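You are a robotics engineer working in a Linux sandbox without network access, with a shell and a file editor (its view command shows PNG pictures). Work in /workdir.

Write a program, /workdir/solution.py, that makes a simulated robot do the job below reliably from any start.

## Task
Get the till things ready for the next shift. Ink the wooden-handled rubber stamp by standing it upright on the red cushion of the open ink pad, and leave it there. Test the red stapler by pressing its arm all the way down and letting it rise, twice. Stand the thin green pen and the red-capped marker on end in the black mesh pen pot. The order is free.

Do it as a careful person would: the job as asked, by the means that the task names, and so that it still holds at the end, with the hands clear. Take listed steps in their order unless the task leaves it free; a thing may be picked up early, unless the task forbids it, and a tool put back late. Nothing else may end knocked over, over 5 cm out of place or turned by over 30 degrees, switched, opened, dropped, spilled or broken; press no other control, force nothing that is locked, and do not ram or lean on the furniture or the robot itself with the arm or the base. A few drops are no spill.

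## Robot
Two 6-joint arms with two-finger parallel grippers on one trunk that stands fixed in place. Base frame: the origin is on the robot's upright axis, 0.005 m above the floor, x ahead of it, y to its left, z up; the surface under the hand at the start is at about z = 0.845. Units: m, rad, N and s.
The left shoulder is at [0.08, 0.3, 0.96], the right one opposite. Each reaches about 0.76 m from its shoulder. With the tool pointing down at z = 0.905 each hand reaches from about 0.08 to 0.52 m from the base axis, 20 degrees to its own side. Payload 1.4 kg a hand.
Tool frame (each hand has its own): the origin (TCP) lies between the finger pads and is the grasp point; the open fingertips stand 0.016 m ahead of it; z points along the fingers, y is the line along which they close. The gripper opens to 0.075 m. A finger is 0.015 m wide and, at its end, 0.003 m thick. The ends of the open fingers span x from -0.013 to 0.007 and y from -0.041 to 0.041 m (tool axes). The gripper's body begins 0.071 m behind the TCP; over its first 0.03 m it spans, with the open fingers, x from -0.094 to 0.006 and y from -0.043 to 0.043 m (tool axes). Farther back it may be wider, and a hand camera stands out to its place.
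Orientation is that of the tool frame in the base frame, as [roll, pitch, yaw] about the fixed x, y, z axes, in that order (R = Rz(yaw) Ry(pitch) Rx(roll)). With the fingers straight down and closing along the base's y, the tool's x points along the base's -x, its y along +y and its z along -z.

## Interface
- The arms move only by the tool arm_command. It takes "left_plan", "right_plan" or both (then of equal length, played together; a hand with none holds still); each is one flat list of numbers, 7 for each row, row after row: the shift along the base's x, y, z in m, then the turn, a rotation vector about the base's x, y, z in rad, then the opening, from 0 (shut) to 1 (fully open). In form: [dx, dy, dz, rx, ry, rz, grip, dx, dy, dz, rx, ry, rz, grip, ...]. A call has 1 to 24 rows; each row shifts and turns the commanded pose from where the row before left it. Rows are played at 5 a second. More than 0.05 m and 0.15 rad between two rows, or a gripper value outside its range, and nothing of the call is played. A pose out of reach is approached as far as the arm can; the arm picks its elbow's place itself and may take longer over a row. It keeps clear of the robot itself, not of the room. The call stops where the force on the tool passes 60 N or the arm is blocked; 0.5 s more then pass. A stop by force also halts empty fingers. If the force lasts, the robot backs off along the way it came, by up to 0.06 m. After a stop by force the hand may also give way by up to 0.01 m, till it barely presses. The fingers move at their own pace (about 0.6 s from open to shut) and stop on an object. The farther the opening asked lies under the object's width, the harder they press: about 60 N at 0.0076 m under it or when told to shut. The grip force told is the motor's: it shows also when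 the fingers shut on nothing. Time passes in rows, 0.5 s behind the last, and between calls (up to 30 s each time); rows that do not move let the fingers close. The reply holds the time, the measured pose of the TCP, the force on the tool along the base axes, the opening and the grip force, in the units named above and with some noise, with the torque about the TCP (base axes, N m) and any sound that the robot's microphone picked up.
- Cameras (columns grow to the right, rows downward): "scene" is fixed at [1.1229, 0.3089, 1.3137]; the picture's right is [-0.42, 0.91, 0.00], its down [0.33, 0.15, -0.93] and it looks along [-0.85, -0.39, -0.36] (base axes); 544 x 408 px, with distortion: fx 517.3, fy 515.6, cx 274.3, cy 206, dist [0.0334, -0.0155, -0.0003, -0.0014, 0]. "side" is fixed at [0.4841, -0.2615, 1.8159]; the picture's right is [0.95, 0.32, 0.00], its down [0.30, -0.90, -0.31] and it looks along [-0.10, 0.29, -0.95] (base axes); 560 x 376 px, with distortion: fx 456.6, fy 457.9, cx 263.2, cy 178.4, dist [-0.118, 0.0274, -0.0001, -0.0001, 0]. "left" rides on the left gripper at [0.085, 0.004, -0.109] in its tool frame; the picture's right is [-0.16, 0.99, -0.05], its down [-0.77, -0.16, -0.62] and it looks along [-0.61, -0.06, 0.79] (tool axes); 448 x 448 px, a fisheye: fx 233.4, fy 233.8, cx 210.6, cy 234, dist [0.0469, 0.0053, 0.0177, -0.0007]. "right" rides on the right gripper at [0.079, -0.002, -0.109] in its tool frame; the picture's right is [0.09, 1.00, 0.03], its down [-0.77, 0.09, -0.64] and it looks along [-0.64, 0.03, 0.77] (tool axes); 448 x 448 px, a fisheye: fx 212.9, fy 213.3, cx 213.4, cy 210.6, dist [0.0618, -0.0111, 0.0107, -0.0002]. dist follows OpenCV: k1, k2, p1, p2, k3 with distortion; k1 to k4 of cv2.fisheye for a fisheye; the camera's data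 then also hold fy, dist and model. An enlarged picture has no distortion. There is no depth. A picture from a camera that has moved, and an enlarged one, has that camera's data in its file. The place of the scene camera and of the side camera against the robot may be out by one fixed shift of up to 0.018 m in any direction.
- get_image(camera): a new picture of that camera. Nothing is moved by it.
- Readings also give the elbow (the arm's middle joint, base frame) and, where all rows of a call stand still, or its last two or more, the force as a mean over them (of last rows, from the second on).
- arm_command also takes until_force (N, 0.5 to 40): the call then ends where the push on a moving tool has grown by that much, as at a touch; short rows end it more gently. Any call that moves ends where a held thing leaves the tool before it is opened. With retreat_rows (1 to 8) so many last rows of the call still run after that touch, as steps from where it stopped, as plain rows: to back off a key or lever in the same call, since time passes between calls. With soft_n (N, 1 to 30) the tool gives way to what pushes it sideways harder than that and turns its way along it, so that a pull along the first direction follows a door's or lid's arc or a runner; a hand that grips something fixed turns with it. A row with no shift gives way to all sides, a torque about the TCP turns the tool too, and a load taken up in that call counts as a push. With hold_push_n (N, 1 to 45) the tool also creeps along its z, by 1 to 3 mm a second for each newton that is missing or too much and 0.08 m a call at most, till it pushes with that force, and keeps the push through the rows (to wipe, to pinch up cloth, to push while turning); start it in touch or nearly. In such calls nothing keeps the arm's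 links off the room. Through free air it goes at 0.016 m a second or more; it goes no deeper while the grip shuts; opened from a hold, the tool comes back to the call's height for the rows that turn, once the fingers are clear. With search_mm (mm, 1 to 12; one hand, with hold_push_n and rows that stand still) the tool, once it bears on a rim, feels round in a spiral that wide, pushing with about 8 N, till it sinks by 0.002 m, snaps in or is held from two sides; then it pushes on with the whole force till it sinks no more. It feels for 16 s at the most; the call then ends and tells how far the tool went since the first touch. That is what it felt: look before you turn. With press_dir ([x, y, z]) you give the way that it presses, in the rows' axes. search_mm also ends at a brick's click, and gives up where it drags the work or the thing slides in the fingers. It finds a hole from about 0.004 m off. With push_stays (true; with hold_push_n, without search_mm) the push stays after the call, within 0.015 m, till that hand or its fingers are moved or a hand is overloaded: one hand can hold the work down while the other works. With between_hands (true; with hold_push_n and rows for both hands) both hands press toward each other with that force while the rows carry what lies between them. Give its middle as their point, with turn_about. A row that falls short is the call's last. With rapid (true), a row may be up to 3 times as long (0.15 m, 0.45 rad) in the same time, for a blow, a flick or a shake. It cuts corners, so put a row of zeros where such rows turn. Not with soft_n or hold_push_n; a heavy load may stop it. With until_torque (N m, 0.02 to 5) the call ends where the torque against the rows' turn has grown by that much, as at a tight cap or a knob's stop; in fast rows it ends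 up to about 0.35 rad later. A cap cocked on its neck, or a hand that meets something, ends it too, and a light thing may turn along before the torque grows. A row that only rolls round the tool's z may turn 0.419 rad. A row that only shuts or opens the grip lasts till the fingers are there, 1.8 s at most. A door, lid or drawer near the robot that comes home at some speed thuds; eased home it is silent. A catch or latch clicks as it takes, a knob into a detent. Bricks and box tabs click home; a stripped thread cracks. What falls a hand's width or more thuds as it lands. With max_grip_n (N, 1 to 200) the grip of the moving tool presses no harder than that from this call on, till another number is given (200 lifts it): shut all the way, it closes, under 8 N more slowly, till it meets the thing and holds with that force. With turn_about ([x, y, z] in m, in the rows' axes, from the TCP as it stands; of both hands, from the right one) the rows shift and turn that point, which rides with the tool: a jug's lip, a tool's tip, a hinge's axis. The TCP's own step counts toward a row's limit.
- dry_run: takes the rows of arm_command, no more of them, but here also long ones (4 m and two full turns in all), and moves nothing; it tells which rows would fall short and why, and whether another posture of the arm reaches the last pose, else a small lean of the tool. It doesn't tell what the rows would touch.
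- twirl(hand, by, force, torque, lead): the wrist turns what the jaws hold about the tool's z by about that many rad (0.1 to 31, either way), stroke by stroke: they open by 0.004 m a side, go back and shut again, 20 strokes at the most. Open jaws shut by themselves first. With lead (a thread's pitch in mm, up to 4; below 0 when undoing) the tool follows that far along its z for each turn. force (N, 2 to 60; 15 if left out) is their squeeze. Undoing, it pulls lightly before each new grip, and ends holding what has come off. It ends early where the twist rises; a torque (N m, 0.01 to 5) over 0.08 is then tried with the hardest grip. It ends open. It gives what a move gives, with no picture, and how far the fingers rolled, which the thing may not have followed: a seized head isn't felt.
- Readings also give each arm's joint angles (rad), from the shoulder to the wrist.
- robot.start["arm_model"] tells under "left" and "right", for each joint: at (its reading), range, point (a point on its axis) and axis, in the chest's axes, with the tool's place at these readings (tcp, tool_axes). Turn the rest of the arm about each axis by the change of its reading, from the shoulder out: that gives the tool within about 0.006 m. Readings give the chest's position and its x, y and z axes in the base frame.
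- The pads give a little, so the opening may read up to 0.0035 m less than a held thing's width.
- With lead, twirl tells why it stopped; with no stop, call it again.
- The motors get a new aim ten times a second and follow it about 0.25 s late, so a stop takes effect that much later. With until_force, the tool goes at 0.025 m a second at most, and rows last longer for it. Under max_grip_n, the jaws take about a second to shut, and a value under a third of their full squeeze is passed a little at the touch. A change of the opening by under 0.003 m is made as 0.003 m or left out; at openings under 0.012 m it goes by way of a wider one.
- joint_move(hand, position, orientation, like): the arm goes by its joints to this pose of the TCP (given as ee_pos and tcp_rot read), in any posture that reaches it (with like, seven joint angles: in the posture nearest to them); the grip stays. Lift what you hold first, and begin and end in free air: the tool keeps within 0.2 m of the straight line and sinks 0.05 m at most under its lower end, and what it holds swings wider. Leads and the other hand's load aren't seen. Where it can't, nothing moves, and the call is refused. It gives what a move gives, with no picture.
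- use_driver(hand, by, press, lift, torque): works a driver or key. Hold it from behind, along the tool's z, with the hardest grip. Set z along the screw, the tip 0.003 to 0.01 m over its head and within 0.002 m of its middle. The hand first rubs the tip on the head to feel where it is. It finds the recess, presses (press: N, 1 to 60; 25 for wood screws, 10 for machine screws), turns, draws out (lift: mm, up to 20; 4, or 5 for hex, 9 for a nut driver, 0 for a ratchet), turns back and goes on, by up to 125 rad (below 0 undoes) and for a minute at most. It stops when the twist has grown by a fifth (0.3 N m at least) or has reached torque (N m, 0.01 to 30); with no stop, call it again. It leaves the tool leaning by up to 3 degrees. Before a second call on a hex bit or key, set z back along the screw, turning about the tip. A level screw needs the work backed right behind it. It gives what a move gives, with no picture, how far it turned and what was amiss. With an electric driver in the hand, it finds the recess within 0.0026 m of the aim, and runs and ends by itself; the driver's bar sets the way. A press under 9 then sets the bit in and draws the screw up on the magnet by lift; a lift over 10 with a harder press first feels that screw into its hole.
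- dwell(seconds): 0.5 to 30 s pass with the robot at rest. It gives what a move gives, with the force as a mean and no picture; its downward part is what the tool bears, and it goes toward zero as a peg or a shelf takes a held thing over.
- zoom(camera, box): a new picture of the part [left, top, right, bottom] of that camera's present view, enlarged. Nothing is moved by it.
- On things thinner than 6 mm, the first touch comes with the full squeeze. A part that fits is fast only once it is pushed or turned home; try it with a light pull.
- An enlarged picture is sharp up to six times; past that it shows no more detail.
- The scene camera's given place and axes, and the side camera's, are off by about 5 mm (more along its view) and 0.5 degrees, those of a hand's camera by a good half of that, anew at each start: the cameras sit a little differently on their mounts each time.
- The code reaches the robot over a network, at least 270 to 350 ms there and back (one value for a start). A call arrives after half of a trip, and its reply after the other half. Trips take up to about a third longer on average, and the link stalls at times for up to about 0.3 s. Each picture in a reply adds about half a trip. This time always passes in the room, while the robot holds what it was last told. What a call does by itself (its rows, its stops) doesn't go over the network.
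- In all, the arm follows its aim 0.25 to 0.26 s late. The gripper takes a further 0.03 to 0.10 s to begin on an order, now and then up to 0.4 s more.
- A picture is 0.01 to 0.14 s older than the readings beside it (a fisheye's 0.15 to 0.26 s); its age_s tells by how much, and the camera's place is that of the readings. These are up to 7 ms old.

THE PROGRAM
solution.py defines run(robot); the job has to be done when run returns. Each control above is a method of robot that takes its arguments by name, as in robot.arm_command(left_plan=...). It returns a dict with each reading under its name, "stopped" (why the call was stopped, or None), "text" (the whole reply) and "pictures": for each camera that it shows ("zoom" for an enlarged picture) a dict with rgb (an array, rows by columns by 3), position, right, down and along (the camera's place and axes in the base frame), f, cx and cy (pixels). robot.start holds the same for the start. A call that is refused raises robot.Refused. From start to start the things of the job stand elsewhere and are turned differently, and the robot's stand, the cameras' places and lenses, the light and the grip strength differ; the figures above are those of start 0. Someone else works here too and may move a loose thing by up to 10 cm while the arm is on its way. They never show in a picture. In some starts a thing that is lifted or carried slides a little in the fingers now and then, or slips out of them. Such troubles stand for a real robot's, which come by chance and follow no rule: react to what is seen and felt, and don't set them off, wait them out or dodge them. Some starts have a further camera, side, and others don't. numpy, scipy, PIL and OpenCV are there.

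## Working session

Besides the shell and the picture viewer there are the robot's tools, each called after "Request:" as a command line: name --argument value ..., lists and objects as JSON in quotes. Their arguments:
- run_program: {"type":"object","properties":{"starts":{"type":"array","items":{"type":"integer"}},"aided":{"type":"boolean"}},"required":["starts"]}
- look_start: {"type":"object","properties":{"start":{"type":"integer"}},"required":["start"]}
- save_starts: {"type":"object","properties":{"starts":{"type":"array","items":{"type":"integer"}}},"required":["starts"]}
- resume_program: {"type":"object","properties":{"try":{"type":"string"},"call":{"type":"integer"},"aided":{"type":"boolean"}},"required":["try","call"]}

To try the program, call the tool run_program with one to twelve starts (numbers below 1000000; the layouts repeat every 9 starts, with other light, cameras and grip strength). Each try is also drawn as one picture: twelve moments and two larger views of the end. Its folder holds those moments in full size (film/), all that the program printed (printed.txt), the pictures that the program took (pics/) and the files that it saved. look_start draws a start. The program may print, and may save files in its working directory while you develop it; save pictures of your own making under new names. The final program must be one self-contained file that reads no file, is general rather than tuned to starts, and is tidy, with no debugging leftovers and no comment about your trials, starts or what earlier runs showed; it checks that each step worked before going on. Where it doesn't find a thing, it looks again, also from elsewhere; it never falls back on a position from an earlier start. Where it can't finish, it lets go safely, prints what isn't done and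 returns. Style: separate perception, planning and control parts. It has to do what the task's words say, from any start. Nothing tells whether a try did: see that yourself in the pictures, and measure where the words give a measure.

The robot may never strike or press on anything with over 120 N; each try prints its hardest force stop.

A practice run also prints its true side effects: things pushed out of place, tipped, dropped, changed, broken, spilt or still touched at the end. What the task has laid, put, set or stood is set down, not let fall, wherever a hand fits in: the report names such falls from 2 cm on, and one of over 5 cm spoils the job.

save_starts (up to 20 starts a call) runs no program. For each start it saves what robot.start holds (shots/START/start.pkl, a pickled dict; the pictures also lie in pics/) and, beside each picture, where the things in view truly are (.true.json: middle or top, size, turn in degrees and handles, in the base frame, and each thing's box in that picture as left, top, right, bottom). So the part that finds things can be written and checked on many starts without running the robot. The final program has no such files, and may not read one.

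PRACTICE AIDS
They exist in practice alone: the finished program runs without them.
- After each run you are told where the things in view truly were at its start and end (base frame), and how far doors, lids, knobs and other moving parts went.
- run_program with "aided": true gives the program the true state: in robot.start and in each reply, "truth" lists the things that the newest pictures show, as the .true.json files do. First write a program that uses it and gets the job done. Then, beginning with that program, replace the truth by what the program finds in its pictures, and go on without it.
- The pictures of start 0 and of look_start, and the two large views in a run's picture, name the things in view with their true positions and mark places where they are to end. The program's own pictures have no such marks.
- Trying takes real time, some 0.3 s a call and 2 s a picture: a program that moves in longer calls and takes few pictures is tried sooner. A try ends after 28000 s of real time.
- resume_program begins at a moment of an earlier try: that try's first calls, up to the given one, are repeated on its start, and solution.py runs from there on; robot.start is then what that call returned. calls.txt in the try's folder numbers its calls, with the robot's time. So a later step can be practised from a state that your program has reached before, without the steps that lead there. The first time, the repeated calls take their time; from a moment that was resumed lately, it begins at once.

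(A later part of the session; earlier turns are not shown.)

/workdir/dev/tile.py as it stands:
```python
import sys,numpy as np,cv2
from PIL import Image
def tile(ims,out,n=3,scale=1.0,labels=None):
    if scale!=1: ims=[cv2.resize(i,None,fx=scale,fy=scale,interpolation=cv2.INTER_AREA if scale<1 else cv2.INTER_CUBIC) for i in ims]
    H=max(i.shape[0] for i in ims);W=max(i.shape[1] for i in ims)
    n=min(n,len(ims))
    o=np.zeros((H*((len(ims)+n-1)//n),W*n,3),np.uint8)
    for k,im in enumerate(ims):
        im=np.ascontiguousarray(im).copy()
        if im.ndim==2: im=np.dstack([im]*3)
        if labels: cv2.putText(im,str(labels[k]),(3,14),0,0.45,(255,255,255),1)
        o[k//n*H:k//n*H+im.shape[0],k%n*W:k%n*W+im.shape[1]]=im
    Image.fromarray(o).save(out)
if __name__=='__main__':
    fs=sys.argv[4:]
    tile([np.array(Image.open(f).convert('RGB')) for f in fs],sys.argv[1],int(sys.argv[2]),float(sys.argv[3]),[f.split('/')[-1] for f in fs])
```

Request:
run_program --starts '[33,34,35,36,37,38]' --aided true

```text
start 33: the program ran to its end; ended at 578 s after 253 calls; force stops 0; side effects: none; picture: runs/018_start33/film.png
truly, at the start (base frame, m): rubber stamp middle [0.677, 0.038, 0.882], turned -76.0 degrees; ink pad top [0.577, 0.198, 0.857], turned -105.0 degrees; pen middle [0.51, -0.029, 0.848], turned -106.0 degrees; pen pot middle [0.673, -0.171, 0.894], turned -80.0 degrees; stapler arm middle [0.504, 0.09, 0.886], turned to -0.0 degrees (shut 0.0, open 9.0); marker pen middle [0.515, -0.161, 0.852], turned 4.0 degrees; stapled receipt bundle middle [0.532, -0.454, 0.858], turned -91.0 degrees; ink pad middle [0.612, 0.189, 0.851], turned -105.0 degrees; front blue clip middle [0.422, -0.525, 0.898], turned to 160.0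 degrees (shut 0.0, open 160.0); stapler middle [0.502, 0.09, 0.86], turned -1.0 degrees; clear plastic box middle [0.534, -0.521, 0.884], turned -88.0 degrees; back blue clip middle [0.645, -0.516, 0.898], turned to 160.0 degrees (shut 0.0, open 160.0)
truly, at the end (base frame, m): rubber stamp middle [0.58, 0.201, 0.896], turned 73.0 degrees; ink pad top [0.576, 0.2, 0.857], turned -104.0 degrees; pen middle [0.51, -0.029, 0.848], turned -106.0 degrees; pen pot middle [0.673, -0.171, 0.894], turned -80.0 degrees; stapler arm middle [0.504, 0.09, 0.886], turned to -0.0 degrees (shut 0.0, open 9.0); marker pen middle [0.515, -0.161, 0.852], turned 4.0 degrees; front blue clip middle [0.422, -0.525, 0.898], turned to 160.0 degrees (shut 0.0, open 160.0); stapled receipt bundle middle [0.532, -0.454, 0.858], turned -91.0 degrees; clear plastic box middle [0.534, -0.521, 0.884], turned -88.0 degrees; ink pad middle [0.611, 0.191, 0.851], turned -104.0 degrees; stapler middle [0.502, 0.09, 0.86], turned -1.0 degrees; back blue clip middle [0.645, -0.516, 0.898], turned to 160.0 degrees (shut 0.0, open 160.0)
truly, parts that move: stapler arm turns from 0 (shut) to 9 (open) degrees: -0 at the start, -0 to -0 on the way, -0 at the end; front blue clip turns from 0 (shut) to 160 (open) degrees: 160 at the start, 160 to 160 on the way, 160 at the end; back blue clip turns from 0 (shut) to 160 (open) degrees: 160 at the start, 160 to 160 on the way, 160 at the end; printer feed button slides from 0 (shut) to 3 (open) mm: -0 at the start, -0 to -0 on the way, -0 at the end; left bar cupboard door turns from 0 (shut) to 108 (open) degrees: 0 at the start, 0 to 0 on the way, 0 at the end
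[33] TEST DROP stamp [0.664 0.104 0.865] [-0.08  1.    0.03]
[35] Setback in standing the stamp on the ink pad: test drop
[88] TEST DROP stamp [0.628 0.004 0.874] [-0.12  0.99  0.02]
[90] Setback in standing the stamp on the ink pad: test drop
[131] TEST DROP stamp [0.628 0.004 0.886] [ 0.03 -1.   -0.03]
[133] Setback in standing the stamp on the ink pad: test drop
[253] Not done: pressing the stapler twice; standing the pen in the pot; standing the marker in the pot.
[253] cpu 555 calls 253 robot time 577.6

start 34: the program ran to its end; ended at 172 s after 64 calls; force stops 0; side effects: stamp tipped; stamp was dropped, not set down; rubber stamp was let fall 6 cm into its place; picture: runs/018_start34/film.png
truly, at the start (base frame, m): rubber stamp middle [0.665, 0.028, 0.899], turned -105.0 degrees; ink pad top [0.569, 0.185, 0.874], turned -72.0 degrees; pen middle [0.519, -0.059, 0.865], turned -92.0 degrees; pen pot middle [0.665, -0.194, 0.908], turned -81.0 degrees; stapler arm middle [0.473, 0.056, 0.9], turned to -0.0 degrees (shut 0.0, open 9.0); marker pen middle [0.526, -0.182, 0.869], turned -5.0 degrees; ink pad middle [0.604, 0.196, 0.868], turned -72.0 degrees; stapler middle [0.472, 0.055, 0.875], turned 62.0 degrees; front blue clip middle [0.524, -0.507, 0.915], turned to 160.0 degrees (shut 0.0, open 160.0); stapled receipt bundle middle [0.652, -0.479, 0.875], turned -112.0 degrees; clear plastic box middle [0.629, -0.543, 0.901], turned -109.0 degrees; back blue clip middle [0.735, -0.579, 0.915], turned to 160.0 degrees (shut 0.0, open 160.0)
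truly, at the end (base frame, m): rubber stamp middle [0.653, 0.108, 0.875], turned -164.0 degrees; ink pad top [0.569, 0.186, 0.874], turned -72.0 degrees; pen middle [0.519, -0.059, 0.865], turned -92.0 degrees; pen pot middle [0.665, -0.194, 0.908], turned -81.0 degrees; stapler arm middle [0.473, 0.056, 0.9], turned to -0.0 degrees (shut 0.0, open 9.0); marker pen middle [0.526, -0.182, 0.869], turned -5.0 degrees; front blue clip middle [0.524, -0.507, 0.915], turned to 160.0 degrees (shut 0.0, open 160.0); ink pad middle [0.603, 0.197, 0.868], turned -72.0 degrees; stapler middle [0.472, 0.055, 0.875], turned 62.0 degrees; stapled receipt bundle middle [0.652, -0.479, 0.875], turned -112.0 degrees; clear plastic box middle [0.629, -0.543, 0.901], turned -109.0 degrees
truly, parts that move: stapler arm turns from 0 (shut) to 9 (open) degrees: -0 at the start, -0 to -0 on the way, -0 at the end; front blue clip turns from 0 (shut) to 160 (open) degrees: 160 at the start, 160 to 160 on the way, 160 at the end; back blue clip turns from 0 (shut) to 160 (open) degrees: 160 at the start, 160 to 160 on the way, 160 at the end; printer feed button slides from 0 (shut) to 3 (open) mm: -0 at the start, -0 to -0 on the way, -0 at the end
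[31] TEST DROP stamp [0.622 0.113 0.901] [-0.05  1.    0.01]
[33] Setback in standing the stamp on the ink pad: test drop
[43] Setback in standing the stamp on the ink pad: no hand gets at the stamp
[50] Setback in standing the stamp on the ink pad: no hand gets at the stamp
[57] Setback in standing the stamp on the ink pad: no hand gets at the stamp
[64] Not done: pressing the stapler twice; standing the stamp on the ink pad; standing the pen in the pot; standing the marker in the pot.
[64] cpu 134 calls 64 robot time 171.9

start 35: the program ran to its end; ended at 747 s after 189 calls; force stops 0; side effects: stamp tipped; picture: runs/018_start35/film.png
truly, at the start (base frame, m): rubber stamp middle [0.596, -0.013, 0.887], turned -101.0 degrees; ink pad top [0.551, 0.132, 0.862], turned -78.0 degrees; pen middle [0.449, -0.062, 0.853], turned -106.0 degrees; pen pot middle [0.586, -0.205, 0.899], turned -100.0 degrees; stapler arm middle [0.41, 0.058, 0.887], turned to -0.0 degrees (shut 0.0, open 9.0); marker pen middle [0.442, -0.191, 0.858], turned 1.0 degrees; stapled receipt bundle middle [0.418, -0.497, 0.864], turned -54.0 degrees; stapler middle [0.409, 0.057, 0.864], turned 37.0 degrees; back blue clip middle [0.547, -0.48, 0.903], turned to 160.0 degrees (shut 0.0, open 160.0); ink pad middle [0.586, 0.139, 0.856], turned -78.0 degrees; clear plastic box middle [0.46, -0.55, 0.889], turned -51.0 degrees; front blue clip middle [0.372, -0.62, 0.903], turned to 160.0 degrees (shut 0.0, open 160.0); voucher card middle [0.72, -0.17, 0.849], turned -80.0 degrees
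truly, at the end (base frame, m): rubber stamp middle [0.557, -0.032, 0.864], turned -37.0 degrees; ink pad top [0.551, 0.131, 0.862], turned -78.0 degrees; pen middle [0.449, -0.062, 0.853], turned -106.0 degrees; pen pot middle [0.586, -0.205, 0.899], turned -100.0 degrees; stapler arm middle [0.41, 0.058, 0.887], turned to -0.0 degrees (shut 0.0, open 9.0); marker pen middle [0.442, -0.191, 0.858], turned 1.0 degrees; stapled receipt bundle middle [0.418, -0.497, 0.864], turned -54.0 degrees; back blue clip middle [0.547, -0.48, 0.903], turned to 160.0 degrees (shut 0.0, open 160.0); clear plastic box middle [0.46, -0.55, 0.889], turned -51.0 degrees; stapler middle [0.409, 0.057, 0.864], turned 37.0 degrees; front blue clip middle [0.372, -0.62, 0.903], turned to 160.0 degrees (shut 0.0, open 160.0); ink pad middle [0.586, 0.139, 0.856], turned -78.0 degrees; voucher card middle [0.72, -0.17, 0.849], turned -80.0 degrees
truly, parts that move: stapler arm turns from 0 (shut) to 9 (open) degrees: -0 at the start, -0 to -0 on the way, -0 at the end; back blue clip turns from 0 (shut) to 160 (open) degrees: 160 at the start, 160 to 160 on the way, 160 at the end; front blue clip turns from 0 (shut) to 160 (open) degrees: 160 at the start, 160 to 160 on the way, 160 at the end; printer feed button slides from 0 (shut) to 3 (open) mm: -0 at the start, -0 to -0 on the way, -0 at the end
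[30] TEST DROP stamp [0.57  0.11  0.904] [-0.12  0.99  0.02]
[32] Setback in standing the stamp on the ink pad: test drop
[59] Setback in standing the stamp on the ink pad: the stamp is out of sight
[89] TEST DROP stamp [0.512 0.013 0.943] [-0.14 -0.99  0.07]
[91] Setback in standing the stamp on the ink pad: test drop
[133] TEST DROP stamp [ 0.538 -0.063  0.898] [-0.87  0.48  0.06]
[135] Setback in standing the stamp on the ink pad: test drop
[155] Setback in standing the stamp on the ink pad: the stamp is not to be seen
[172] Setback in standing the stamp on the ink pad: the stamp is not to be seen
[189] Not done: pressing the stapler twice; standing the stamp on the ink pad; standing the pen in the pot; standing the marker in the pot.
[189] cpu 1190 calls 189 robot time 747.1

start 36: the program ran to its end; ended at 487 s after 225 calls; force stops 0; side effects: none; picture: runs/018_start36/film.png
truly, at the start (base frame, m): rubber stamp middle [0.62, 0.058, 0.884], turned -76.0 degrees; ink pad top [0.53, 0.216, 0.859], turned -105.0 degrees; pen middle [0.455, -0.028, 0.85], turned -82.0 degrees; pen pot middle [0.613, -0.167, 0.894], turned -99.0 degrees; stapler arm middle [0.42, 0.125, 0.889], turned to -0.0 degrees (shut 0.0, open 9.0); marker pen middle [0.447, -0.15, 0.854], turned -22.0 degrees; front blue clip middle [0.378, -0.41, 0.9], turned to 160.0 degrees (shut 0.0, open 160.0); ink pad middle [0.565, 0.207, 0.853], turned -105.0 degrees; stapler middle [0.419, 0.125, 0.862], turned -21.0 degrees; stapled receipt bundle middle [0.505, -0.442, 0.86], turned -138.0 degrees; clear plastic box middle [0.457, -0.489, 0.886], turned -135.0 degrees; back blue clip middle [0.536, -0.568, 0.9], turned to 160.0 degrees (shut 0.0, open 160.0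); binder clip middle [0.735, 0.024, 0.86], turned -10.0 degrees
truly, at the end (base frame, m): rubber stamp middle [0.537, 0.218, 0.898], turned 74.0 degrees; ink pad top [0.529, 0.217, 0.859], turned -105.0 degrees; pen middle [0.455, -0.028, 0.85], turned -82.0 degrees; pen pot middle [0.613, -0.167, 0.894], turned -99.0 degrees; stapler arm middle [0.42, 0.125, 0.889], turned to -0.0 degrees (shut 0.0, open 9.0); marker pen middle [0.447, -0.15, 0.854], turned -22.0 degrees; front blue clip middle [0.378, -0.41, 0.9], turned to 160.0 degrees (shut 0.0, open 160.0); clear plastic box middle [0.457, -0.489, 0.886], turned -135.0 degrees; stapled receipt bundle middle [0.505, -0.442, 0.86], turned -138.0 degrees; ink pad middle [0.564, 0.207, 0.853], turned -105.0 degrees; stapler middle [0.419, 0.125, 0.862], turned -21.0 degrees; back blue clip middle [0.536, -0.568, 0.9], turned to 160.0 degrees (shut 0.0, open 160.0)
truly, parts that move: stapler arm turns from 0 (shut) to 9 (open) degrees: -0 at the start, -0 to -0 on the way, -0 at the end; front blue clip turns from 0 (shut) to 160 (open) degrees: 160 at the start, 160 to 160 on the way, 160 at the end; back blue clip turns from 0 (shut) to 160 (open) degrees: 160 at the start, 160 to 160 on the way, 160 at the end; printer feed button slides from 0 (shut) to 3 (open) mm: -0 at the start, -0 to -0 on the way, -0 at the end; left bar cupboard door turns from 0 (shut) to 108 (open) degrees: 0 at the start, 0 to 0 on the way, 0 at the end
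[30] TEST DROP stamp [0.583 0.16  0.888] [ 0.04  1.   -0.02]
[32] Setback in standing the stamp on the ink pad: test drop
[63] TEST DROP stamp [0.559 0.034 0.932] [-0.47 -0.88  0.08]
[65] Setback in standing the stamp on the ink pad: test drop
[102] TEST DROP stamp [0.537 0.044 0.905] [ 0.13 -0.99  0.05]
[104] Setback in standing the stamp on the ink pad: test drop
[225] Not done: pressing the stapler twice; standing the pen in the pot; standing the marker in the pot.
[225] cpu 402 calls 225 robot time 487.2

start 37: the program ran to its end; ended at 422 s after 195 calls; force stops 0; side effects: none; picture: runs/018_start37/film.png
truly, at the start (base frame, m): rubber stamp middle [0.652, 0.029, 0.893], turned -93.0 degrees; ink pad top [0.572, 0.156, 0.868], turned -70.0 degrees; pen middle [0.52, -0.081, 0.859], turned -97.0 degrees; pen pot middle [0.681, -0.198, 0.904], turned -97.0 degrees; stapler arm middle [0.455, 0.0, 0.896], turned to -0.0 degrees (shut 0.0, open 9.0); marker pen middle [0.501, -0.207, 0.863], turned 24.0 degrees; front blue clip middle [0.507, -0.502, 0.909], turned to 160.0 degrees (shut 0.0, open 160.0); ink pad middle [0.606, 0.168, 0.862], turned -70.0 degrees; stapled receipt bundle middle [0.633, -0.466, 0.869], turned -107.0 degrees; stapler middle [0.454, -0.002, 0.87], turned 65.0 degrees; clear plastic box middle [0.615, -0.53, 0.895], turned -104.0 degrees; back blue clip middle [0.723, -0.558, 0.909], turned to 160.0 degrees (shut 0.0, open 160.0); place mat middle [0.727, 0.596, 0.855], its own corners [[0.547, 0.805, 0.856], [0.606, 0.366, 0.857], [0.901, 0.394, 0.856], [0.842, 0.832, 0.858]], 100% lying open
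truly, at the end (base frame, m): rubber stamp middle [0.568, 0.158, 0.907], turned -70.0 degrees; ink pad top [0.571, 0.156, 0.868], turned -70.0 degrees; pen middle [0.52, -0.081, 0.859], turned -97.0 degrees; pen pot middle [0.681, -0.198, 0.904], turned -97.0 degrees; stapler arm middle [0.455, 0.0, 0.896], turned to -0.0 degrees (shut 0.0, open 9.0); marker pen middle [0.501, -0.207, 0.863], turned 24.0 degrees; front blue clip middle [0.507, -0.502, 0.909], turned to 160.0 degrees (shut 0.0, open 160.0); ink pad middle [0.605, 0.168, 0.862], turned -70.0 degrees; stapled receipt bundle middle [0.633, -0.466, 0.869], turned -107.0 degrees; clear plastic box middle [0.615, -0.53, 0.895], turned -104.0 degrees; stapler middle [0.454, -0.002, 0.87], turned 65.0 degrees
truly, parts that move: stapler arm turns from 0 (shut) to 9 (open) degrees: -0 at the start, -0 to -0 on the way, -0 at the end; front blue clip turns from 0 (shut) to 160 (open) degrees: 160 at the start, 160 to 160 on the way, 160 at the end; back blue clip turns from 0 (shut) to 160 (open) degrees: 160 at the start, 160 to 160 on the way, 160 at the end; printer feed button slides from 0 (shut) to 3 (open) mm: -0 at the start, -0 to -0 on the way, -0 at the end; printer lid turns from 0 (shut) to 95 (open) degrees: -0 at the start, -0 to -0 on the way, -0 at the end
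[35] TEST DROP stamp [0.575 0.156 0.894] [-0.35  0.94 -0.01]
[37] Setback in standing the stamp on the ink pad: test drop
[67] Setback in standing the stamp on the ink pad: stopped in row 3 (left hand): the held thing left the tool; the commanded pose is now the measured one
[98] TEST DROP stamp [0.583 0.052 0.928] [ 0.13  0.99 -0.07]
[100] Setback in standing the stamp on the ink pad: test drop
[131] TEST DROP stamp [0.576 0.148 0.895] [-0.32  0.95  0.01]
[133] Setback in standing the stamp on the ink pad: test drop
[195] Not done: pressing the stapler twice; standing the pen in the pot; standing the marker in the pot.
[195] cpu 304 calls 195 robot time 421.6

start 38: the program ran to its end; ended at 533 s after 278 calls; force stops 0; side effects: none; picture: runs/018_start38/film.png
truly, at the start (base frame, m): rubber stamp middle [0.653, 0.047, 0.879], turned -83.0 degrees; ink pad top [0.556, 0.188, 0.854], turned -79.0 degrees; pen middle [0.53, -0.048, 0.845], turned -88.0 degrees; pen pot middle [0.671, -0.162, 0.889], turned -70.0 degrees; stapler arm middle [0.456, 0.092, 0.883], turned to -0.0 degrees (shut 0.0, open 9.0); marker pen middle [0.514, -0.182, 0.849], turned 12.0 degrees; front blue clip middle [0.453, -0.479, 0.895], turned to 160.0 degrees (shut 0.0, open 160.0); ink pad middle [0.591, 0.195, 0.848], turned -79.0 degrees; stapler middle [0.455, 0.092, 0.857], turned -8.0 degrees; stapled receipt bundle middle [0.584, -0.467, 0.856], turned -119.0 degrees; clear plastic box middle [0.554, -0.527, 0.881], turned -116.0 degrees; back blue clip middle [0.655, -0.575, 0.895], turned to 160.0 degrees (shut 0.0, open 160.0)
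truly, at the end (base frame, m): rubber stamp middle [0.559, 0.19, 0.894], turned -78.0 degrees; ink pad top [0.556, 0.188, 0.855], turned -79.0 degrees; pen middle [0.53, -0.048, 0.845], turned -89.0 degrees; pen pot middle [0.671, -0.162, 0.889], turned -70.0 degrees; stapler arm middle [0.456, 0.092, 0.883], turned to -0.0 degrees (shut 0.0, open 9.0); marker pen middle [0.514, -0.182, 0.849], turned 12.0 degrees; front blue clip middle [0.453, -0.479, 0.895], turned to 160.0 degrees (shut 0.0, open 160.0); stapled receipt bundle middle [0.584, -0.467, 0.856], turned -119.0 degrees; ink pad middle [0.591, 0.195, 0.849], turned -79.0 degrees; clear plastic box middle [0.554, -0.527, 0.881], turned -116.0 degrees; stapler middle [0.455, 0.092, 0.857], turned -8.0 degrees; back blue clip middle [0.655, -0.575, 0.895], turned to 160.0 degrees (shut 0.0, open 160.0)
truly, parts that move: stapler arm turns from 0 (shut) to 9 (open) degrees: -0 at the start, -0 to -0 on the way, -0 at the end; front blue clip turns from 0 (shut) to 160 (open) degrees: 160 at the start, 160 to 160 on the way, 160 at the end; back blue clip turns from 0 (shut) to 160 (open) degrees: 160 at the start, 160 to 160 on the way, 160 at the end; printer feed button slides from 0 (shut) to 3 (open) mm: -0 at the start, -0 to -0 on the way, -0 at the end; left bar cupboard door turns from 0 (shut) to 108 (open) degrees: 0 at the start, 0 to 0 on the way, 0 at the end
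[32] TEST DROP stamp [0.638 0.071 0.858] [-0.13  0.99  0.02]
[34] Setback in standing the stamp on the ink pad: test drop
[77] TEST DROP stamp [0.611 0.129 0.888] [-0.2   0.98  0.  ]
[79] Setback in standing the stamp on the ink pad: test drop
[108] Setback in standing the stamp on the ink pad: the stamp cannot be put in its place as it is held
[156] TEST DROP stamp [0.503 0.018 0.882] [0.85 0.53 0.  ]
[158] Setback in standing the stamp on the ink pad: test drop
[278] Not done: pressing the stapler twice; standing the pen in the pot; standing the marker in the pot.
[278] cpu 342 calls 278 robot time 532.4
```

```bash
cd /workdir && cat dev/trace.py dev/replay.py; ls runs/018_start35 | head; cat dev/pics.py
```

```text
# ---------------------------------------------------------------- development only
import pickle as _pickle, time as _time
np.set_printoptions(precision=3, suppress=True, linewidth=200)
_NAME = {'stamp': 'rubber stamp', 'pad': 'ink pad_top', 'pen': 'pen', 'marker': 'marker pen', 'pot': 'pen pot', 'stapler': 'stapler'}
class _Dev:
    calls = 0; T = {}; log = []; ims = []; labels = []; robot = None; t = 0; draw = False
_print = print
class _Out: lines = []
def _say(*a):
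    if _Dev.draw: _print(*a)
    else: _Out.lines.append(' '.join(map(str, a)))
def print(*a):
    _Out.lines.append(f'[{_Dev.calls}] !! ' + ' '.join(map(str, a))); _print(f'[{_Dev.calls}]', *a)
def _draw(view, th, size=200, extra=None):
    r = th.shape.radius * th.size + 0.02
    pa = Patch(view, th.middle, r, 2 * r / size); im = np.ascontiguousarray((pa.rgb.clip(0, 1) ** 0.7 * 255 * (0.5 + 0.5 * pa.clear[..., None])).astype(np.uint8))
    for t, c in ([(extra, (255, 0, 255))] if extra else []) + [(th, (0, 255, 255))]:
        for q in pa.outline(t, 0.005)[1]: cv2.circle(im, tuple(np.rint(q).astype(int).tolist()), 1, c, -1)
    return im[:size, :size]
def _err(th):
    t = _Dev.T.get(_NAME.get(th.name))
    if t is None: return ''
    c = np.array(t.get('centre', t.get('top')))
    m = th.place([0, 0, 0]) if th.name in ('pen', 'marker') else th.place([0, 0, {'stamp': .039, 'pad': .014, 'pot': .0485, 'stapler': .017}[th.name]])
    return f"err {np.round((m - c) * 1000, 1)} yaw {wrap(th.yaw - t['yaw'] * DEG, th.shape.period or 1e-6) / DEG:.1f}"
def TRACE(kind, *a):
    if kind == 'fit':
        view, name, prior, fitted, edges, vote = a
        th = fitted.thing(name)
        text = f"#{view.lens.get('call', 0)} {view.camera[:2]} {name} s{edges.support:.2f} v{edges.seen:.2f} z{fitted.surprise(prior):.1f}"
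        _say('    fit', text, f"vote {vote:.2f} size {th.size:.3f}", _err(th))
        if _Dev.draw:
            old = view.pos, view.rot; view.pos, view.rot = fitted.camera(view)
            _Dev.ims.append(_draw(view, th)); _Dev.labels.append(text); view.pos, view.rot = old
    elif kind == 'guess':
        _say('   guess', a[0], a[1].pos, f"{a[1].yaw / DEG:.0f} vote {a[2]:.2f}")
    elif kind == 'in pot':
        _say('   in pot', a[0], a[1].pos, a[1].rot[:, 0], a[2], _err(a[1]))
        if _Dev.draw:
            for v in a[3]:
                _Dev.ims.append(_draw(v, a[1])); _Dev.labels.append(f"#{v.lens.get('call', 0)} {v.camera[:2]} in pot {a[0]}")
    else:
        _say(f'[{_Dev.calls} t{_Dev.t:.0f}]', kind, *(np.round(x, 4) if isinstance(x, (float, np.ndarray)) else x for x in a))
class _Recorder:
    def __init__(self, robot):
        self._robot, self.start, self.Refused = robot, robot.start, robot.Refused
        self._note('start', {}, robot.start)
    def _note(self, name, kw, reply):
        for t in reply.get('truth') or []: _Dev.T[t['name'] + ('_top' if 'top' in t else '')] = t
        for p in (reply.get('pictures') or {}).values(): p['call'] = _Dev.calls
        _Dev.t = reply.get('t', _Dev.t)
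        if reply.get('stopped'): _say(f'[{_Dev.calls}] stopped:', reply['stopped'])
        if reply.get('sound'): _say(f'[{_Dev.calls}] sound:', reply['sound'])
        slim = dict(reply); slim['pictures'] = {c: {k: v for k, v in p.items() if k != 'rgb'} for c, p in (reply.get('pictures') or {}).items()}
        _Dev.log.append((name, kw, slim))
    def __getattr__(self, name):
        def call(**kw):
            _Dev.calls += 1
            reply = getattr(self._robot, name)(**kw)
            self._note(name, kw, reply)
            return reply
        return call
_run = run
def run(robot):
    t0 = _time.process_time()
    if NO_SIDE: robot.start['pictures'].pop('side', None)
    try: _run(_Recorder(robot))
    finally:
        print('cpu', round(_time.process_time() - t0), 'calls', _Dev.calls, 'robot time', _Dev.t)
        if not _Dev.draw: _pickle.dump(_Dev.log, open('log.pkl', 'wb')); open('trace.txt', 'w').write('\n'.join(_Out.lines) + '\n')
"""replay.py RUN [first last [filter]] [--own]: runs the sources against a recorded try and draws the fits between two calls."""
import sys,pickle,glob,os,re
os.environ['OMP_NUM_THREADS']='1'; os.environ['OPENBLAS_NUM_THREADS']='1'
sys.path.insert(0,'/workdir/dev')
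from tile import tile
import numpy as np
from PIL import Image
class End(BaseException): pass
class Fake:
    class Refused(Exception): pass
    def __init__(s,d,last=10**6):
        s.d=d; s.log=pickle.load(open(d+'/log.pkl','rb')); s.i=0; s.last=last; s.files=iter(sorted((f for f in glob.glob(d+'/pics/*.png') if '/000_' not in f.split('pics')[-1]),key=lambda f:int(os.path.basename(f).split('_')[0]))); s.start=s.reply(0)
    def reply(s,i):
        r=s.log[i][2]
        for c,p in r['pictures'].items(): p['rgb']=np.array(Image.open(next(s.files) if i else f'{s.d}/pics/000_{c}.png').convert('RGB'))
        return r
    def __getattr__(s,name):
        def call(**kw):
            s.i+=1
            if s.i>min(s.last,len(s.log)-1): raise End('end')
            if s.log[s.i][0]!=name or s.log[s.i][1].get('camera')!=kw.get('camera'): raise End(f'diverged at {s.i}: {name} vs {s.log[s.i][0]}')
            return s.reply(s.i)
        return call
def space(d=None,extra=()):
    g={'__name__':'sol'}; sys.modules['sol']=type(sys)('sol')
    if d: exec(compile(open(d+'/solution.py').read(),d+'/solution.py','exec'),g)
    else:
        g['NO_SIDE']=False; g['run']=None
        for f in sorted(glob.glob('/workdir/src/?_*.py'))+list(extra)+['/workdir/dev/trace.py']: exec(compile(open(f).read(),f,'exec'),g)
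    g['cv2'].setNumThreads(1); g['_Dev'].draw=True
    return g
def show(g,first=0,pat='.',out='/workdir/dev/v/r.png'):
    D=g['_Dev']; keep=[k for k,l in enumerate(D.labels) if int(l.split()[0][1:])>=first and re.search(pat,l)]
    if keep:
        import cv2
        ims=[]
        for k in keep[-42:]:
            im=D.ims[k].copy(); cv2.putText(im,D.labels[k],(2,11),0,0.34,(255,255,255),1); ims.append(im)
        tile(ims,out,7 if len(ims)>12 else 4,1.0 if len(ims)>12 else 1.5)
if __name__=='__main__':
    a=[x for x in sys.argv[1:] if not x.startswith('--') and not x.endswith('.py')]
    d=a[0]; first=int(a[1]) if len(a)>1 else 0; last=int(a[2]) if len(a)>2 else 10**6
    g=space(d if '--own' in sys.argv else None,[x for x in sys.argv[1:] if x.endswith('.py')])
    try: g['run'](Fake(d,last))
    except End as e: print(e)
    show(g,first,a[3] if len(a)>3 else '.')
calls.txt
film
film.png
log.pkl
pics
printed.txt
solution.py
trace.txt
"""pics.py RUN first last [cols scale]: the pictures that the program took between two calls."""
import sys; sys.path.insert(0,'/workdir/dev')
from replay import *
import cv2
f=Fake(sys.argv[1]); a,b=int(sys.argv[2]),int(sys.argv[3]); ims=[]
for i in range(1,min(b+1,len(f.log))):
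    r=f.reply(i)
    if i>=a:
        for c,p in r['pictures'].items():
            im=np.zeros((448,560,3),np.uint8); q=((p['rgb']/255.)**0.7*255).astype(np.uint8)[:448,:560]; im[:q.shape[0],:q.shape[1]]=q
            cv2.putText(im,f"#{i} {f.log[i][1].get('camera')}",(4,16),0,0.55,(255,255,0),1); ims.append(im)
tile(ims,'/workdir/dev/v/p.png',int(sys.argv[4]) if len(sys.argv)>4 else 3,float(sys.argv[5]) if len(sys.argv)>5 else 0.85)
```

```bash
cd /workdir && cat src/c_view.py src/e_belief.py
```

```text
# ======================================================================================================
# Perception: pictures
# ======================================================================================================

class View:
    """One picture with its lens and the best known pose of its camera."""

    def __init__(self, camera, picture):
        self.camera, self.lens = camera, picture
        self.told = (np.array(picture["position"], float),
                     Rot.from_matrix(np.stack([picture[k] for k in ("right", "down", "along")], 1)).as_matrix())
        self.pos, self.rot = self.told
        self.levels = [np.asarray(picture["rgb"], np.float32) / 255]
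        self.levels += [cv2.GaussianBlur(self.levels[0], (0, 0), 0.42 * 1.5 ** k) for k in range(1, 7)]
        self.height, self.width = self.levels[0].shape[:2]
        self.clear = np.ones((self.height, self.width), np.float32)
        if picture.get("model") == "fisheye":
            row, column = np.indices(self.clear.shape)
            self.clear[np.hypot(column - picture["cx"], row - picture["cy"]) > 0.55 * self.width] = 0

    def pixels(self, rays):
        """Pixel places of directions given in the camera's axes."""
        lens = self.lens
        x, y, z = np.moveaxis(rays, -1, 0)
        k = lens.get("dist")
        if lens.get("model") == "fisheye":
            off = np.maximum(np.hypot(x, y), 1e-9)
            angle = np.minimum(np.arctan2(off, z), 1.6)
            gain = angle * np.polyval([*k[3::-1], 1], angle ** 2) / off
            x, y = x * gain, y * gain
        else:
            x, y = np.clip([x, y] / np.maximum(z, 1e-3), -3, 3)
            if k is not None:
                r2 = np.minimum(x * x + y * y, 1.0)
                gain = np.polyval([k[4], k[1], k[0], 1], r2)
                x, y = (x * gain + 2 * k[2] * x * y + k[3] * (r2 + 2 * x * x),
                        y * gain + k[2] * (r2 + 2 * y * y) + 2 * k[3] * x * y)
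        return np.stack([lens["cx"] + lens["f"] * x, lens["cy"] + lens.get("fy", lens["f"]) * y], -1)

    def project(self, points):
        return self.pixels((np.asarray(points) - self.pos) @ self.rot)

    def shows(self, points):
        column, row = np.moveaxis(np.rint(self.project(points)).astype(int), -1, 0)
        inside = (column >= 0) & (column < self.width) & (row >= 0) & (row < self.height)
        return inside & (self.clear[row.clip(0, self.height - 1), column.clip(0, self.width - 1)] > 0)

    def grain(self, point):
        """Size of one pixel at a point, in m."""
        return np.linalg.norm(point - self.pos) / self.lens["f"]


def colour_likeness(lab, ground):
    """How well each pixel fits each colour name, from 0 to 1, beside a background of colour `ground`."""
    light, a, b = np.moveaxis(lab, -1, 0)
    hue, chroma, shade = np.arctan2(b, a) / DEG, np.hypot(a, b), ramp(np.hypot(a, b), 25, 10)
    lit = ramp(light, -16, 26)      # colours fade in shadow
    return {
        "red": ramp((a - 0.2 * b) / lit - 0.4 * max(ground[1], 0), 1, 9),
        "green": ramp((-a - 0.1 * b) / lit + 0.5 * ground[1], 2, 9),
        "white": ramp(light - 0.5 * ground[0], -2, 24) * ramp(np.abs(a), 26, 16) * ramp(chroma - 0.5 * light, 14, 4),
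        "wood": ramp(chroma / (light + 8), 0.18, 0.36) * ramp(hue + shade * 30, 32, 46) * ramp(hue, 102, 90),
        "black": ramp(chroma - 0.5 * np.hypot(*ground[1:]), 20, 10) * ramp(light - ground[0], 24, 10),
        "dark": np.ones_like(light),
        "plain": np.ones_like(light),
    }


# How L, a and b may change on leaving a piece, for the colours where that is known.
OUTWARD_STEPS = {"red": [(0, -1, 0), (0.4, -0.8, 0)], "green": [(0, 1, 0), (0.2, 0.7, 0.5)],
                 "white": [(-1, 0, 0), (0.2, 0, 0.6)], "dark": [(1, 0, 0.6)]}


def sample(image, pixels):
    """Values of an image between its pixels, for a two-dimensional array of places."""
    return cv2.remap(image, pixels.astype(np.float32), None, cv2.INTER_LINEAR)


def saturate(strength):
    return strength ** 2 / (strength ** 2 + 1.3 ** 2)


class Patch:
    """A square, undistorted cut-out of a view, aimed at a point and `grain` metres to the pixel there."""

    def __init__(self, view, aim, radius, grain):
        self.view, self.grain = view, grain
        self.half = int(np.ceil(radius / grain))
        ahead = (aim - view.pos) @ view.rot
        self.focal = np.linalg.norm(ahead) / grain
        across = unit(np.cross([0, 1, 0], ahead))
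        self.frame = np.stack([across, np.cross(unit(ahead), across), unit(ahead)], 1)
        row, column = np.indices((2 * self.half + 1,) * 2)
        source = view.pixels(self.rays(np.stack([column, row], -1))).astype(np.float32)
        level = int(np.clip(np.rint(np.log(grain / view.grain(aim)) / np.log(1.5)), 0, len(view.levels) - 1))
        self.rgb = cv2.remap(view.levels[level], source, None, cv2.INTER_LINEAR, borderMode=cv2.BORDER_REPLICATE)
        self.clear = cv2.remap(view.clear, source, None, cv2.INTER_NEAREST)
        self.lab = cv2.GaussianBlur(cv2.cvtColor(self.rgb, cv2.COLOR_RGB2Lab), (0, 0), 0.7)
        self.slopes = [cv2.Scharr(self.lab, -1, 1 - k, k) / 32 for k in (0, 1)]
        self.likeness = colour_likeness(self.lab, np.median(self.lab[::3, ::3].reshape(-1, 3), axis=0))
        self.maps = {}

    def rays(self, pixels):
        """Directions, in the camera's axes, of patch pixels."""
        flat = (pixels - self.half) / self.focal
        return np.concatenate([flat, np.ones_like(flat[..., :1])], -1) @ self.frame.T

    def project(self, points):
        local = (points - self.view.pos) @ self.view.rot @ self.frame
        return self.half + self.focal * local[..., :2] / np.maximum(local[..., 2:], 0.01)

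    def outline(self, thing, spacing):
        """Evenly spaced samples of the visible outline: body points, pixels, outward normals, colours."""
        hulls = []
        for colour, body in thing.shape.parts:
            world = thing.place(body)
            pixels = self.project(world).astype(np.float32)
            order = cv2.convexHull(pixels, returnPoints=False)[:, 0]
            order = np.append(order, order[0])
            sides = np.diff(pixels[order], axis=0)
            hulls.append((colour, body[order], pixels[order], unit(sides[:, ::-1] * [1, -1]),
                          np.linalg.norm(sides, axis=1), world.mean(0)))
        found = []
        for index, (colour, body, corners, normals, lengths, middle) in enumerate(hulls):
            run = np.append(0, np.cumsum(lengths))
            count = max(int(run[-1] * self.grain / spacing), 4)
            at = (np.arange(count) + 0.5) * run[-1] / count
            side = np.searchsorted(run, at).clip(1, len(lengths)) - 1
            share = ((at - run[side]) / np.maximum(lengths[side], 1e-9))[:, None]
            points = body[side] + share * (body[side + 1] - body[side])
            pixels, keep = self.project(thing.place(points)), np.full(count, colour != "unused")
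            for other, (colour2, _, corners2, normals2, _, middle2) in enumerate(hulls):
                in_front = (middle2 - middle) @ ((middle + middle2) / 2 - self.view.pos) < 0
                if other != index and not thing.shape.see_through and (colour2 in (colour, "unused") or in_front):
                    outside = (pixels @ normals2.T - (corners2[:-1] * normals2).sum(1)).max(1)
                    keep &= outside > 0.0003 / self.grain
            found.append((points[keep], pixels[keep], normals[side][keep], np.full(keep.sum(), colour)))
        return [np.concatenate(column) for column in zip(*found)]

    def hide(self, solids):
        """Marks what convex solids cover, unless they stand well behind the point aimed at."""
        for points in solids:
            local = (points - self.view.pos) @ self.view.rot @ self.frame
            if 0.01 < local[:, 2].mean() < self.focal * self.grain + 0.03:
                pixels = self.project(points).clip(-5000, 5000).astype(np.int32)
                cv2.fillConvexPoly(self.clear, cv2.convexHull(pixels), 0)

    def edge_strength(self, colour, pixels, normals, smear=(0,)):
        """How clearly a piece of that colour ends at these places, facing the way of the normals."""
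        along = normals[..., ::-1] * [1, -1]
        dx, dy = (np.mean([sample(slope, pixels + k * along) for k in smear], 0) for slope in self.slopes)
        across = dx * normals[..., :1] + dy * normals[..., 1:]
        squared = (across ** 2).sum(-1)
        facing = squared / ((dx ** 2 + dy ** 2).sum(-1) + 1e-6)
        if colour in OUTWARD_STEPS:
            step = (across @ np.float32(OUTWARD_STEPS[colour]).T).max(-1, initial=0)
        else:
            step = np.sqrt(squared) * (1.6 if colour == "black" else 1.0)
        return step * facing ** 4, sample(self.likeness[colour], pixels - 1.7 * normals)

    def evidence_map(self, colour, direction):
        """Evidence at each pixel for an edge facing one of sixteen ways, widened by a pixel."""
        if (colour, direction) not in self.maps:
            normal = np.array([np.cos(direction * np.pi / 8), np.sin(direction * np.pi / 8)], np.float32)
            pixels = np.stack(np.indices(self.clear.shape, np.float32)[::-1], -1)
            strength, likeness = self.edge_strength(colour, pixels, normal)
            sharp = (saturate(strength) * likeness).astype(np.float32)
            wide = 0.3 * sharp + 0.7 * cv2.dilate(sharp, np.ones((3, 3)))
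            self.maps[colour, direction] = np.pad(np.where(self.clear > 0, wide, 0.2), self.half)
        return self.maps[colour, direction]

    def slide(self, thing, reach):
        """Slides the thing's outline over the patch; gives the best score and its shift in pixels."""
        _, pixels, normals, colours = self.outline(thing, max(0.004, 2.5 * self.grain))
        n = min(int(np.ceil(reach / self.grain)), self.half)
        directions = np.rint(np.arctan2(normals[:, 1], normals[:, 0]) * 8 / np.pi).astype(int) % 16
        places = np.rint(pixels).astype(int).clip(0, 2 * self.half) + self.half
        weights = np.where(colours == "plain", 0.4, 1.0)
        total = np.zeros((2 * n + 1,) * 2, np.float32)
        for (x, y), direction, colour, weight in zip(places, directions, colours, weights):
            total += weight * self.evidence_map(colour, direction)[y - n:y + n + 1, x - n:x + n + 1]
        row, column = np.unravel_index(total.argmax(), total.shape)
        return total.max() / max(weights.sum(), 1), np.array([column - n, row - n], float)

    def edges(self, thing, window):
        """Seeks the thing's edges within `window` pixels of its outline."""
        spacing = max(0.002, 1.5 * self.grain)
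        points, pixels, normals, colours = self.outline(thing, spacing)
        steps = np.arange(-window - 0.5, window + 0.51, 0.25)
        offsets, evidence = np.zeros(len(points)), np.zeros(len(points))
        for colour in set(colours):
            own = colours == colour
            strength, likeness = self.edge_strength(
                colour, pixels[own, None] + steps[:, None] * normals[own, None], normals[own, None], (-1.5, 0, 1.5))
            peak = np.pad((strength[:, 1:-1] >= strength[:, :-2]) & (strength[:, 1:-1] > strength[:, 2:]),
                          ((0, 0), (1, 1)))
            best = (peak * np.sqrt(strength) * likeness / (1 + (steps / window) ** 2)).argmax(1)
            offsets[own] = steps[best]
            evidence[own] = (peak * saturate(strength) * likeness)[np.arange(own.sum()), best]
        weights = np.where(colours == "plain", 0.4, 1.0)
        seen = weights * (sample(self.clear, pixels[None])[0] > 0.99)
        light, total = sample(self.lab, pixels[None])[0, :, 0], max(seen.sum(), 1)
        whole = max(weights.sum(), 2.8 * thing.shape.radius / spacing)
        return Edges(points, self.planes(pixels + offsets[:, None] * normals, normals), evidence * seen,
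                     evidence @ seen / total, total / whole, ramp(light, 6, 24) @ seen / total)

    def planes(self, pixels, normals):
        """Normals, in the camera's axes, of the planes through the lens and these bits of edge."""
        return unit(np.cross(self.rays(pixels), self.rays(pixels + normals[:, ::-1] * [1, -1])))


@dataclass
class Edges:
    """Points of a thing, each with the plane through the lens in which it was seen."""
    points: np.ndarray
    planes: np.ndarray
    weights: np.ndarray
    support: float = 0.0    # how much of the outline in sight the picture bears out
    seen: float = 0.0       # how much of the outline is in sight
    lit: float = 0.0        # how much of that is out of deep shadow


# ======================================================================================================
# Perception: one joint estimate of the counter, the things and the errors of cameras and arms
# ======================================================================================================

def spread(shift, height, tilt, yaw):
    """Standard deviations of a pose, from mm and degrees."""
    return np.array([shift / 1000, shift / 1000, height / 1000, tilt * DEG, tilt * DEG, yaw * DEG])


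FIXED_CAMERA_ERROR = spread(9, 9, 0.5, 0.5)
HAND_CAMERA_ERROR = spread(2.5, 2.5, 0.3, 0.3)
ARM_ERROR = spread(6, 6, 2.5, 2.5)      # lasting: a shift, and turns about the three axes of the wrist
ARM_SAG = spread(3, 3, 0.9, 0.9)        # changes with posture and load


class Belief:
    """A Kalman filter over poses.  A thing rests on the counter or rides in a hand."""

    def __init__(self, cameras, counter, wrist_axes):
        self.wrist_axes = wrist_axes
        self.blocks, self.anchors, self.readings = {}, {}, {}
        errors = {"counter": [0.012]}
        errors.update({name: [*spread(1, 1, 1, 1), shape.size_spread] for name, shape in SHAPES.items()})
        errors.update({side + " arm": ARM_ERROR for side in SIDES})
        errors.update({side + " sag": ARM_SAG for side in SIDES})
        errors.update({camera: HAND_CAMERA_ERROR if camera in SIDES else FIXED_CAMERA_ERROR for camera in cameras})
        for name, error in errors.items():
            self.blocks[name] = np.arange(len(error)) + sum(map(len, self.blocks.values()))
        self.cov = np.diag(np.concatenate(list(errors.values())) ** 2)
        self.mean = np.zeros(len(self.cov))
        self.mean[0] = counter

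    def copy(self):
        twin = object.__new__(Belief)
        twin.adopt(self)
        return twin

    def adopt(self, other):
        vars(self).update({name: value.copy() for name, value in vars(other).items()})

    @property
    def counter(self):
        return self.mean[0]

    def corrected(self, block, pos, rot):
        error = self.mean[self.blocks[block]]
        return pos + error[:3], turn(error[3:6]) @ rot

    def arm_error(self, side, pos, rot):
        lasting, sag = self.mean[self.blocks[side + " arm"]], self.mean[self.blocks[side + " sag"]]
        return lasting[:3] + sag[:3], turn(self.wrist_axes[side](pos, rot) @ lasting[3:] + sag[3:])

    def hand(self, side):
        """Where a tool truly is."""
        return self.as_true(side, *self.readings[side])

    def as_true(self, side, pos, rot):
        shift, twist = self.arm_error(side, pos, rot)
        return pos + shift, twist @ rot

    def as_read(self, side, pos, rot):
        """What an arm reads when its tool is truly at these poses."""
        shift, twist = self.arm_error(side, pos, rot)
        return pos - shift, np.swapaxes(twist, -1, -2) @ rot

    def camera(self, view):
        if view.camera not in SIDES:
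            return self.corrected(view.camera, *view.told)
        read_pos, read_rot = self.readings[view.camera]
        pos, rot = self.corrected(view.camera, (view.told[0] - read_pos) @ read_rot, read_rot.T @ view.told[1])
        hand_pos, hand_rot = self.hand(view.camera)
        return hand_pos + hand_rot @ pos, hand_rot @ rot

    def thing(self, name):
        pos, rot, holder = self.anchors[name]
        size = self.size(name)
        if holder is None:
            return Thing(name, *self.corrected(name, pos * [1, 1, size] + self.counter * UP, rot), size)
        pos, rot = self.corrected(name, turn(self.mean[self.blocks[name][3:6]]) @ pos, rot)
        hand_pos, hand_rot = self.hand(holder)
        return Thing(name, hand_pos + hand_rot @ pos, hand_rot @ rot, size)

    def holder(self, name):
        return self.anchors[name][2]

    def load(self, side):
        return next((thing.name for thing in self.things() if self.holder(thing.name) == side), None)

    def knows(self, *names):
        return all(name in self.anchors for name in names)

    def forget(self, name):
        self.anchors.pop(name, None)

    def things(self, *but):
        return [self.thing(name) for name in self.anchors if name not in (*but, "fingers")]

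    def size(self, name):
        return np.exp(self.mean[self.blocks[name][6]])

    def put(self, thing, error, holder=None):
        """Starts a thing's pose afresh; what is known of its size stays."""
        if holder is None:
            pos, rot = (thing.pos - self.counter * UP) / [1, 1, self.size(thing.name)], thing.rot
        else:
            hand_pos, hand_rot = self.hand(holder)
            pos, rot = (thing.pos - hand_pos) @ hand_rot, hand_rot.T @ thing.rot
        self.anchors[thing.name] = (pos, rot, holder)
        block = self.blocks[thing.name][:6]
        self.mean[block], self.cov[block], self.cov[:, block] = 0, 0, 0
        self.loosen(thing.name, error)

    def loosen(self, block, error):
        index = self.blocks[block][:6]
        self.cov[index, index] += np.square(error) + 1e-12

    def fade(self, block, share, error):
        """Keeps only a share of an error that is known to wander within the given spread."""
        index = self.blocks[block]
        self.mean[index] *= share
        self.cov[index] *= share
        self.cov[:, index] *= share
        self.loosen(block, error * np.sqrt(1 - share ** 2))

    def in_camera(self, view, name, points):
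        pos, rot = self.camera(view)
        return (self.thing(name).place(points) - pos) @ rot

    def slopes(self, view, name, points):
        """Points of a thing in the camera's axes, and how they move with each unknown."""
        base = self.in_camera(view, name, points)
        arms = [side + kind for side in SIDES for kind in (" arm", " sag") if side in (view.camera, self.holder(name))]
        slopes = np.zeros((*base.shape, len(self.mean)))
        for k in np.concatenate([self.blocks[block] for block in ["counter", name, view.camera, *arms]]):
            self.mean[k] += 1e-5
            slopes[..., k] = (self.in_camera(view, name, points) - base) / 1e-5
            self.mean[k] -= 1e-5
        return base, slopes

    def doubt(self, view, name):
        """Standard deviation, in m, of where the thing will show across the line of sight."""
        base, slopes = self.slopes(view, name, SHAPES[name].middle)
        across = (np.eye(3) - np.outer(unit(base), unit(base))) @ slopes
        return np.sqrt(np.linalg.eigvalsh(across @ self.cov @ across.T)[-1])

    def absorb(self, prior, view, name, edges, noise):
        """One step of an iterated, outlier-proof update of `prior` by edges good to `noise` metres."""
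        base, slopes = self.slopes(view, name, edges.points)
        miss, slope = (base * edges.planes).sum(1), np.einsum("nk,nks->ns", edges.planes, slopes)
        # Neighbouring samples err alike, so the whole outline counts as about twelve.
        weights = edges.weights * 12 / max(len(miss), 12) / noise ** 2 / (1 + (miss / (1.5 * noise)) ** 2)
        information = slope.T @ (slope * weights[:, None])
        cov = np.linalg.solve(np.eye(len(self.mean)) + prior.cov @ information, prior.cov)
        self.mean = prior.mean + cov @ slope.T @ (weights * (slope @ (self.mean - prior.mean) - miss))
        self.cov = (cov + cov.T) / 2
        view.pos, view.rot = self.camera(view)

    def surprise(self, prior):
        """How many standard deviations this estimate lies from an earlier one."""
        step = self.mean - prior.mean
        return np.sqrt(max(step @ np.linalg.solve(prior.cov, step), 0))


def variants(belief, name):
    """The thing in the turns that it may well have: about its middle, or about the fingers that hold it."""
    thing, block, holder = belief.thing(name), belief.blocks[name][3:6], belief.holder(name)
    pivot, axes = belief.hand(holder) if holder else (thing.middle, np.eye(3))
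    telling = (np.eye(3) - (name in PENS) * np.outer(thing.rot[:, 0], thing.rot[:, 0])) @ axes
    variances, ways = np.linalg.eigh(telling @ belief.cov[np.ix_(block, block)] @ telling.T)
    step = 0.005 / thing.shape.radius
    counts = np.rint(2 * np.sqrt(np.abs(variances)) / step)
    grid = np.array(list(itertools.product(*(np.arange(-n, n + 1) for n in counts))))
    turns = turn(step * grid[np.linalg.norm(grid / (counts + 0.5), axis=1) < 1] @ ways.T)
    return [thing.turned(twist, pivot) for twist in turns]


def fit(prior, view, name, solids):
    """Fits a thing to a view near where it is expected.  Gives the new belief and the edges, or None."""
    belief = prior.copy()
    view.pos, view.rot = belief.camera(view)
    thing = belief.thing(name)
    if view.shows(thing.place(thing.shape.points)).mean() < 0.25:
        return None
    radius, reach = thing.shape.radius * thing.size, np.clip(3 * belief.doubt(view, name), 0.006, 0.06)
    grain = max(view.grain(thing.middle), 0.0013)
    coarse = Patch(view, thing.middle, 1.25 * radius + reach, grain)
    coarse.hide(solids)
    _, shift, match = max(((*coarse.slide(t, reach), t) for t in variants(belief, name)), key=lambda m: m[0])
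    points, pixels, normals, _ = coarse.outline(match, 0.004)
    matched = Edges(points, coarse.planes(pixels + shift, normals), np.ones(len(points)))
    for noise in (8 * grain, 3 * grain, 1.5 * grain):
        belief.absorb(prior, view, name, replace(matched, weights=matched.weights * (noise / grain) ** 2), noise)
    for window in (4, 3, 3):
        belief.absorb(prior, view, name, coarse.edges(belief.thing(name), window), grain)
    thing = belief.thing(name)
    fine = Patch(view, thing.middle, 1.25 * radius + 0.008, max(view.grain(thing.middle), 0.0006))
    fine.hide(solids)
    for window in (4, 3, 2):
        belief.absorb(prior, view, name, fine.edges(belief.thing(name), window), 0.0003 + 0.5 * fine.grain)
    edges = fine.edges(belief.thing(name), max(1.0, 0.0015 / fine.grain))
    view.pos, view.rot = prior.camera(view)
    return belief, edges
```

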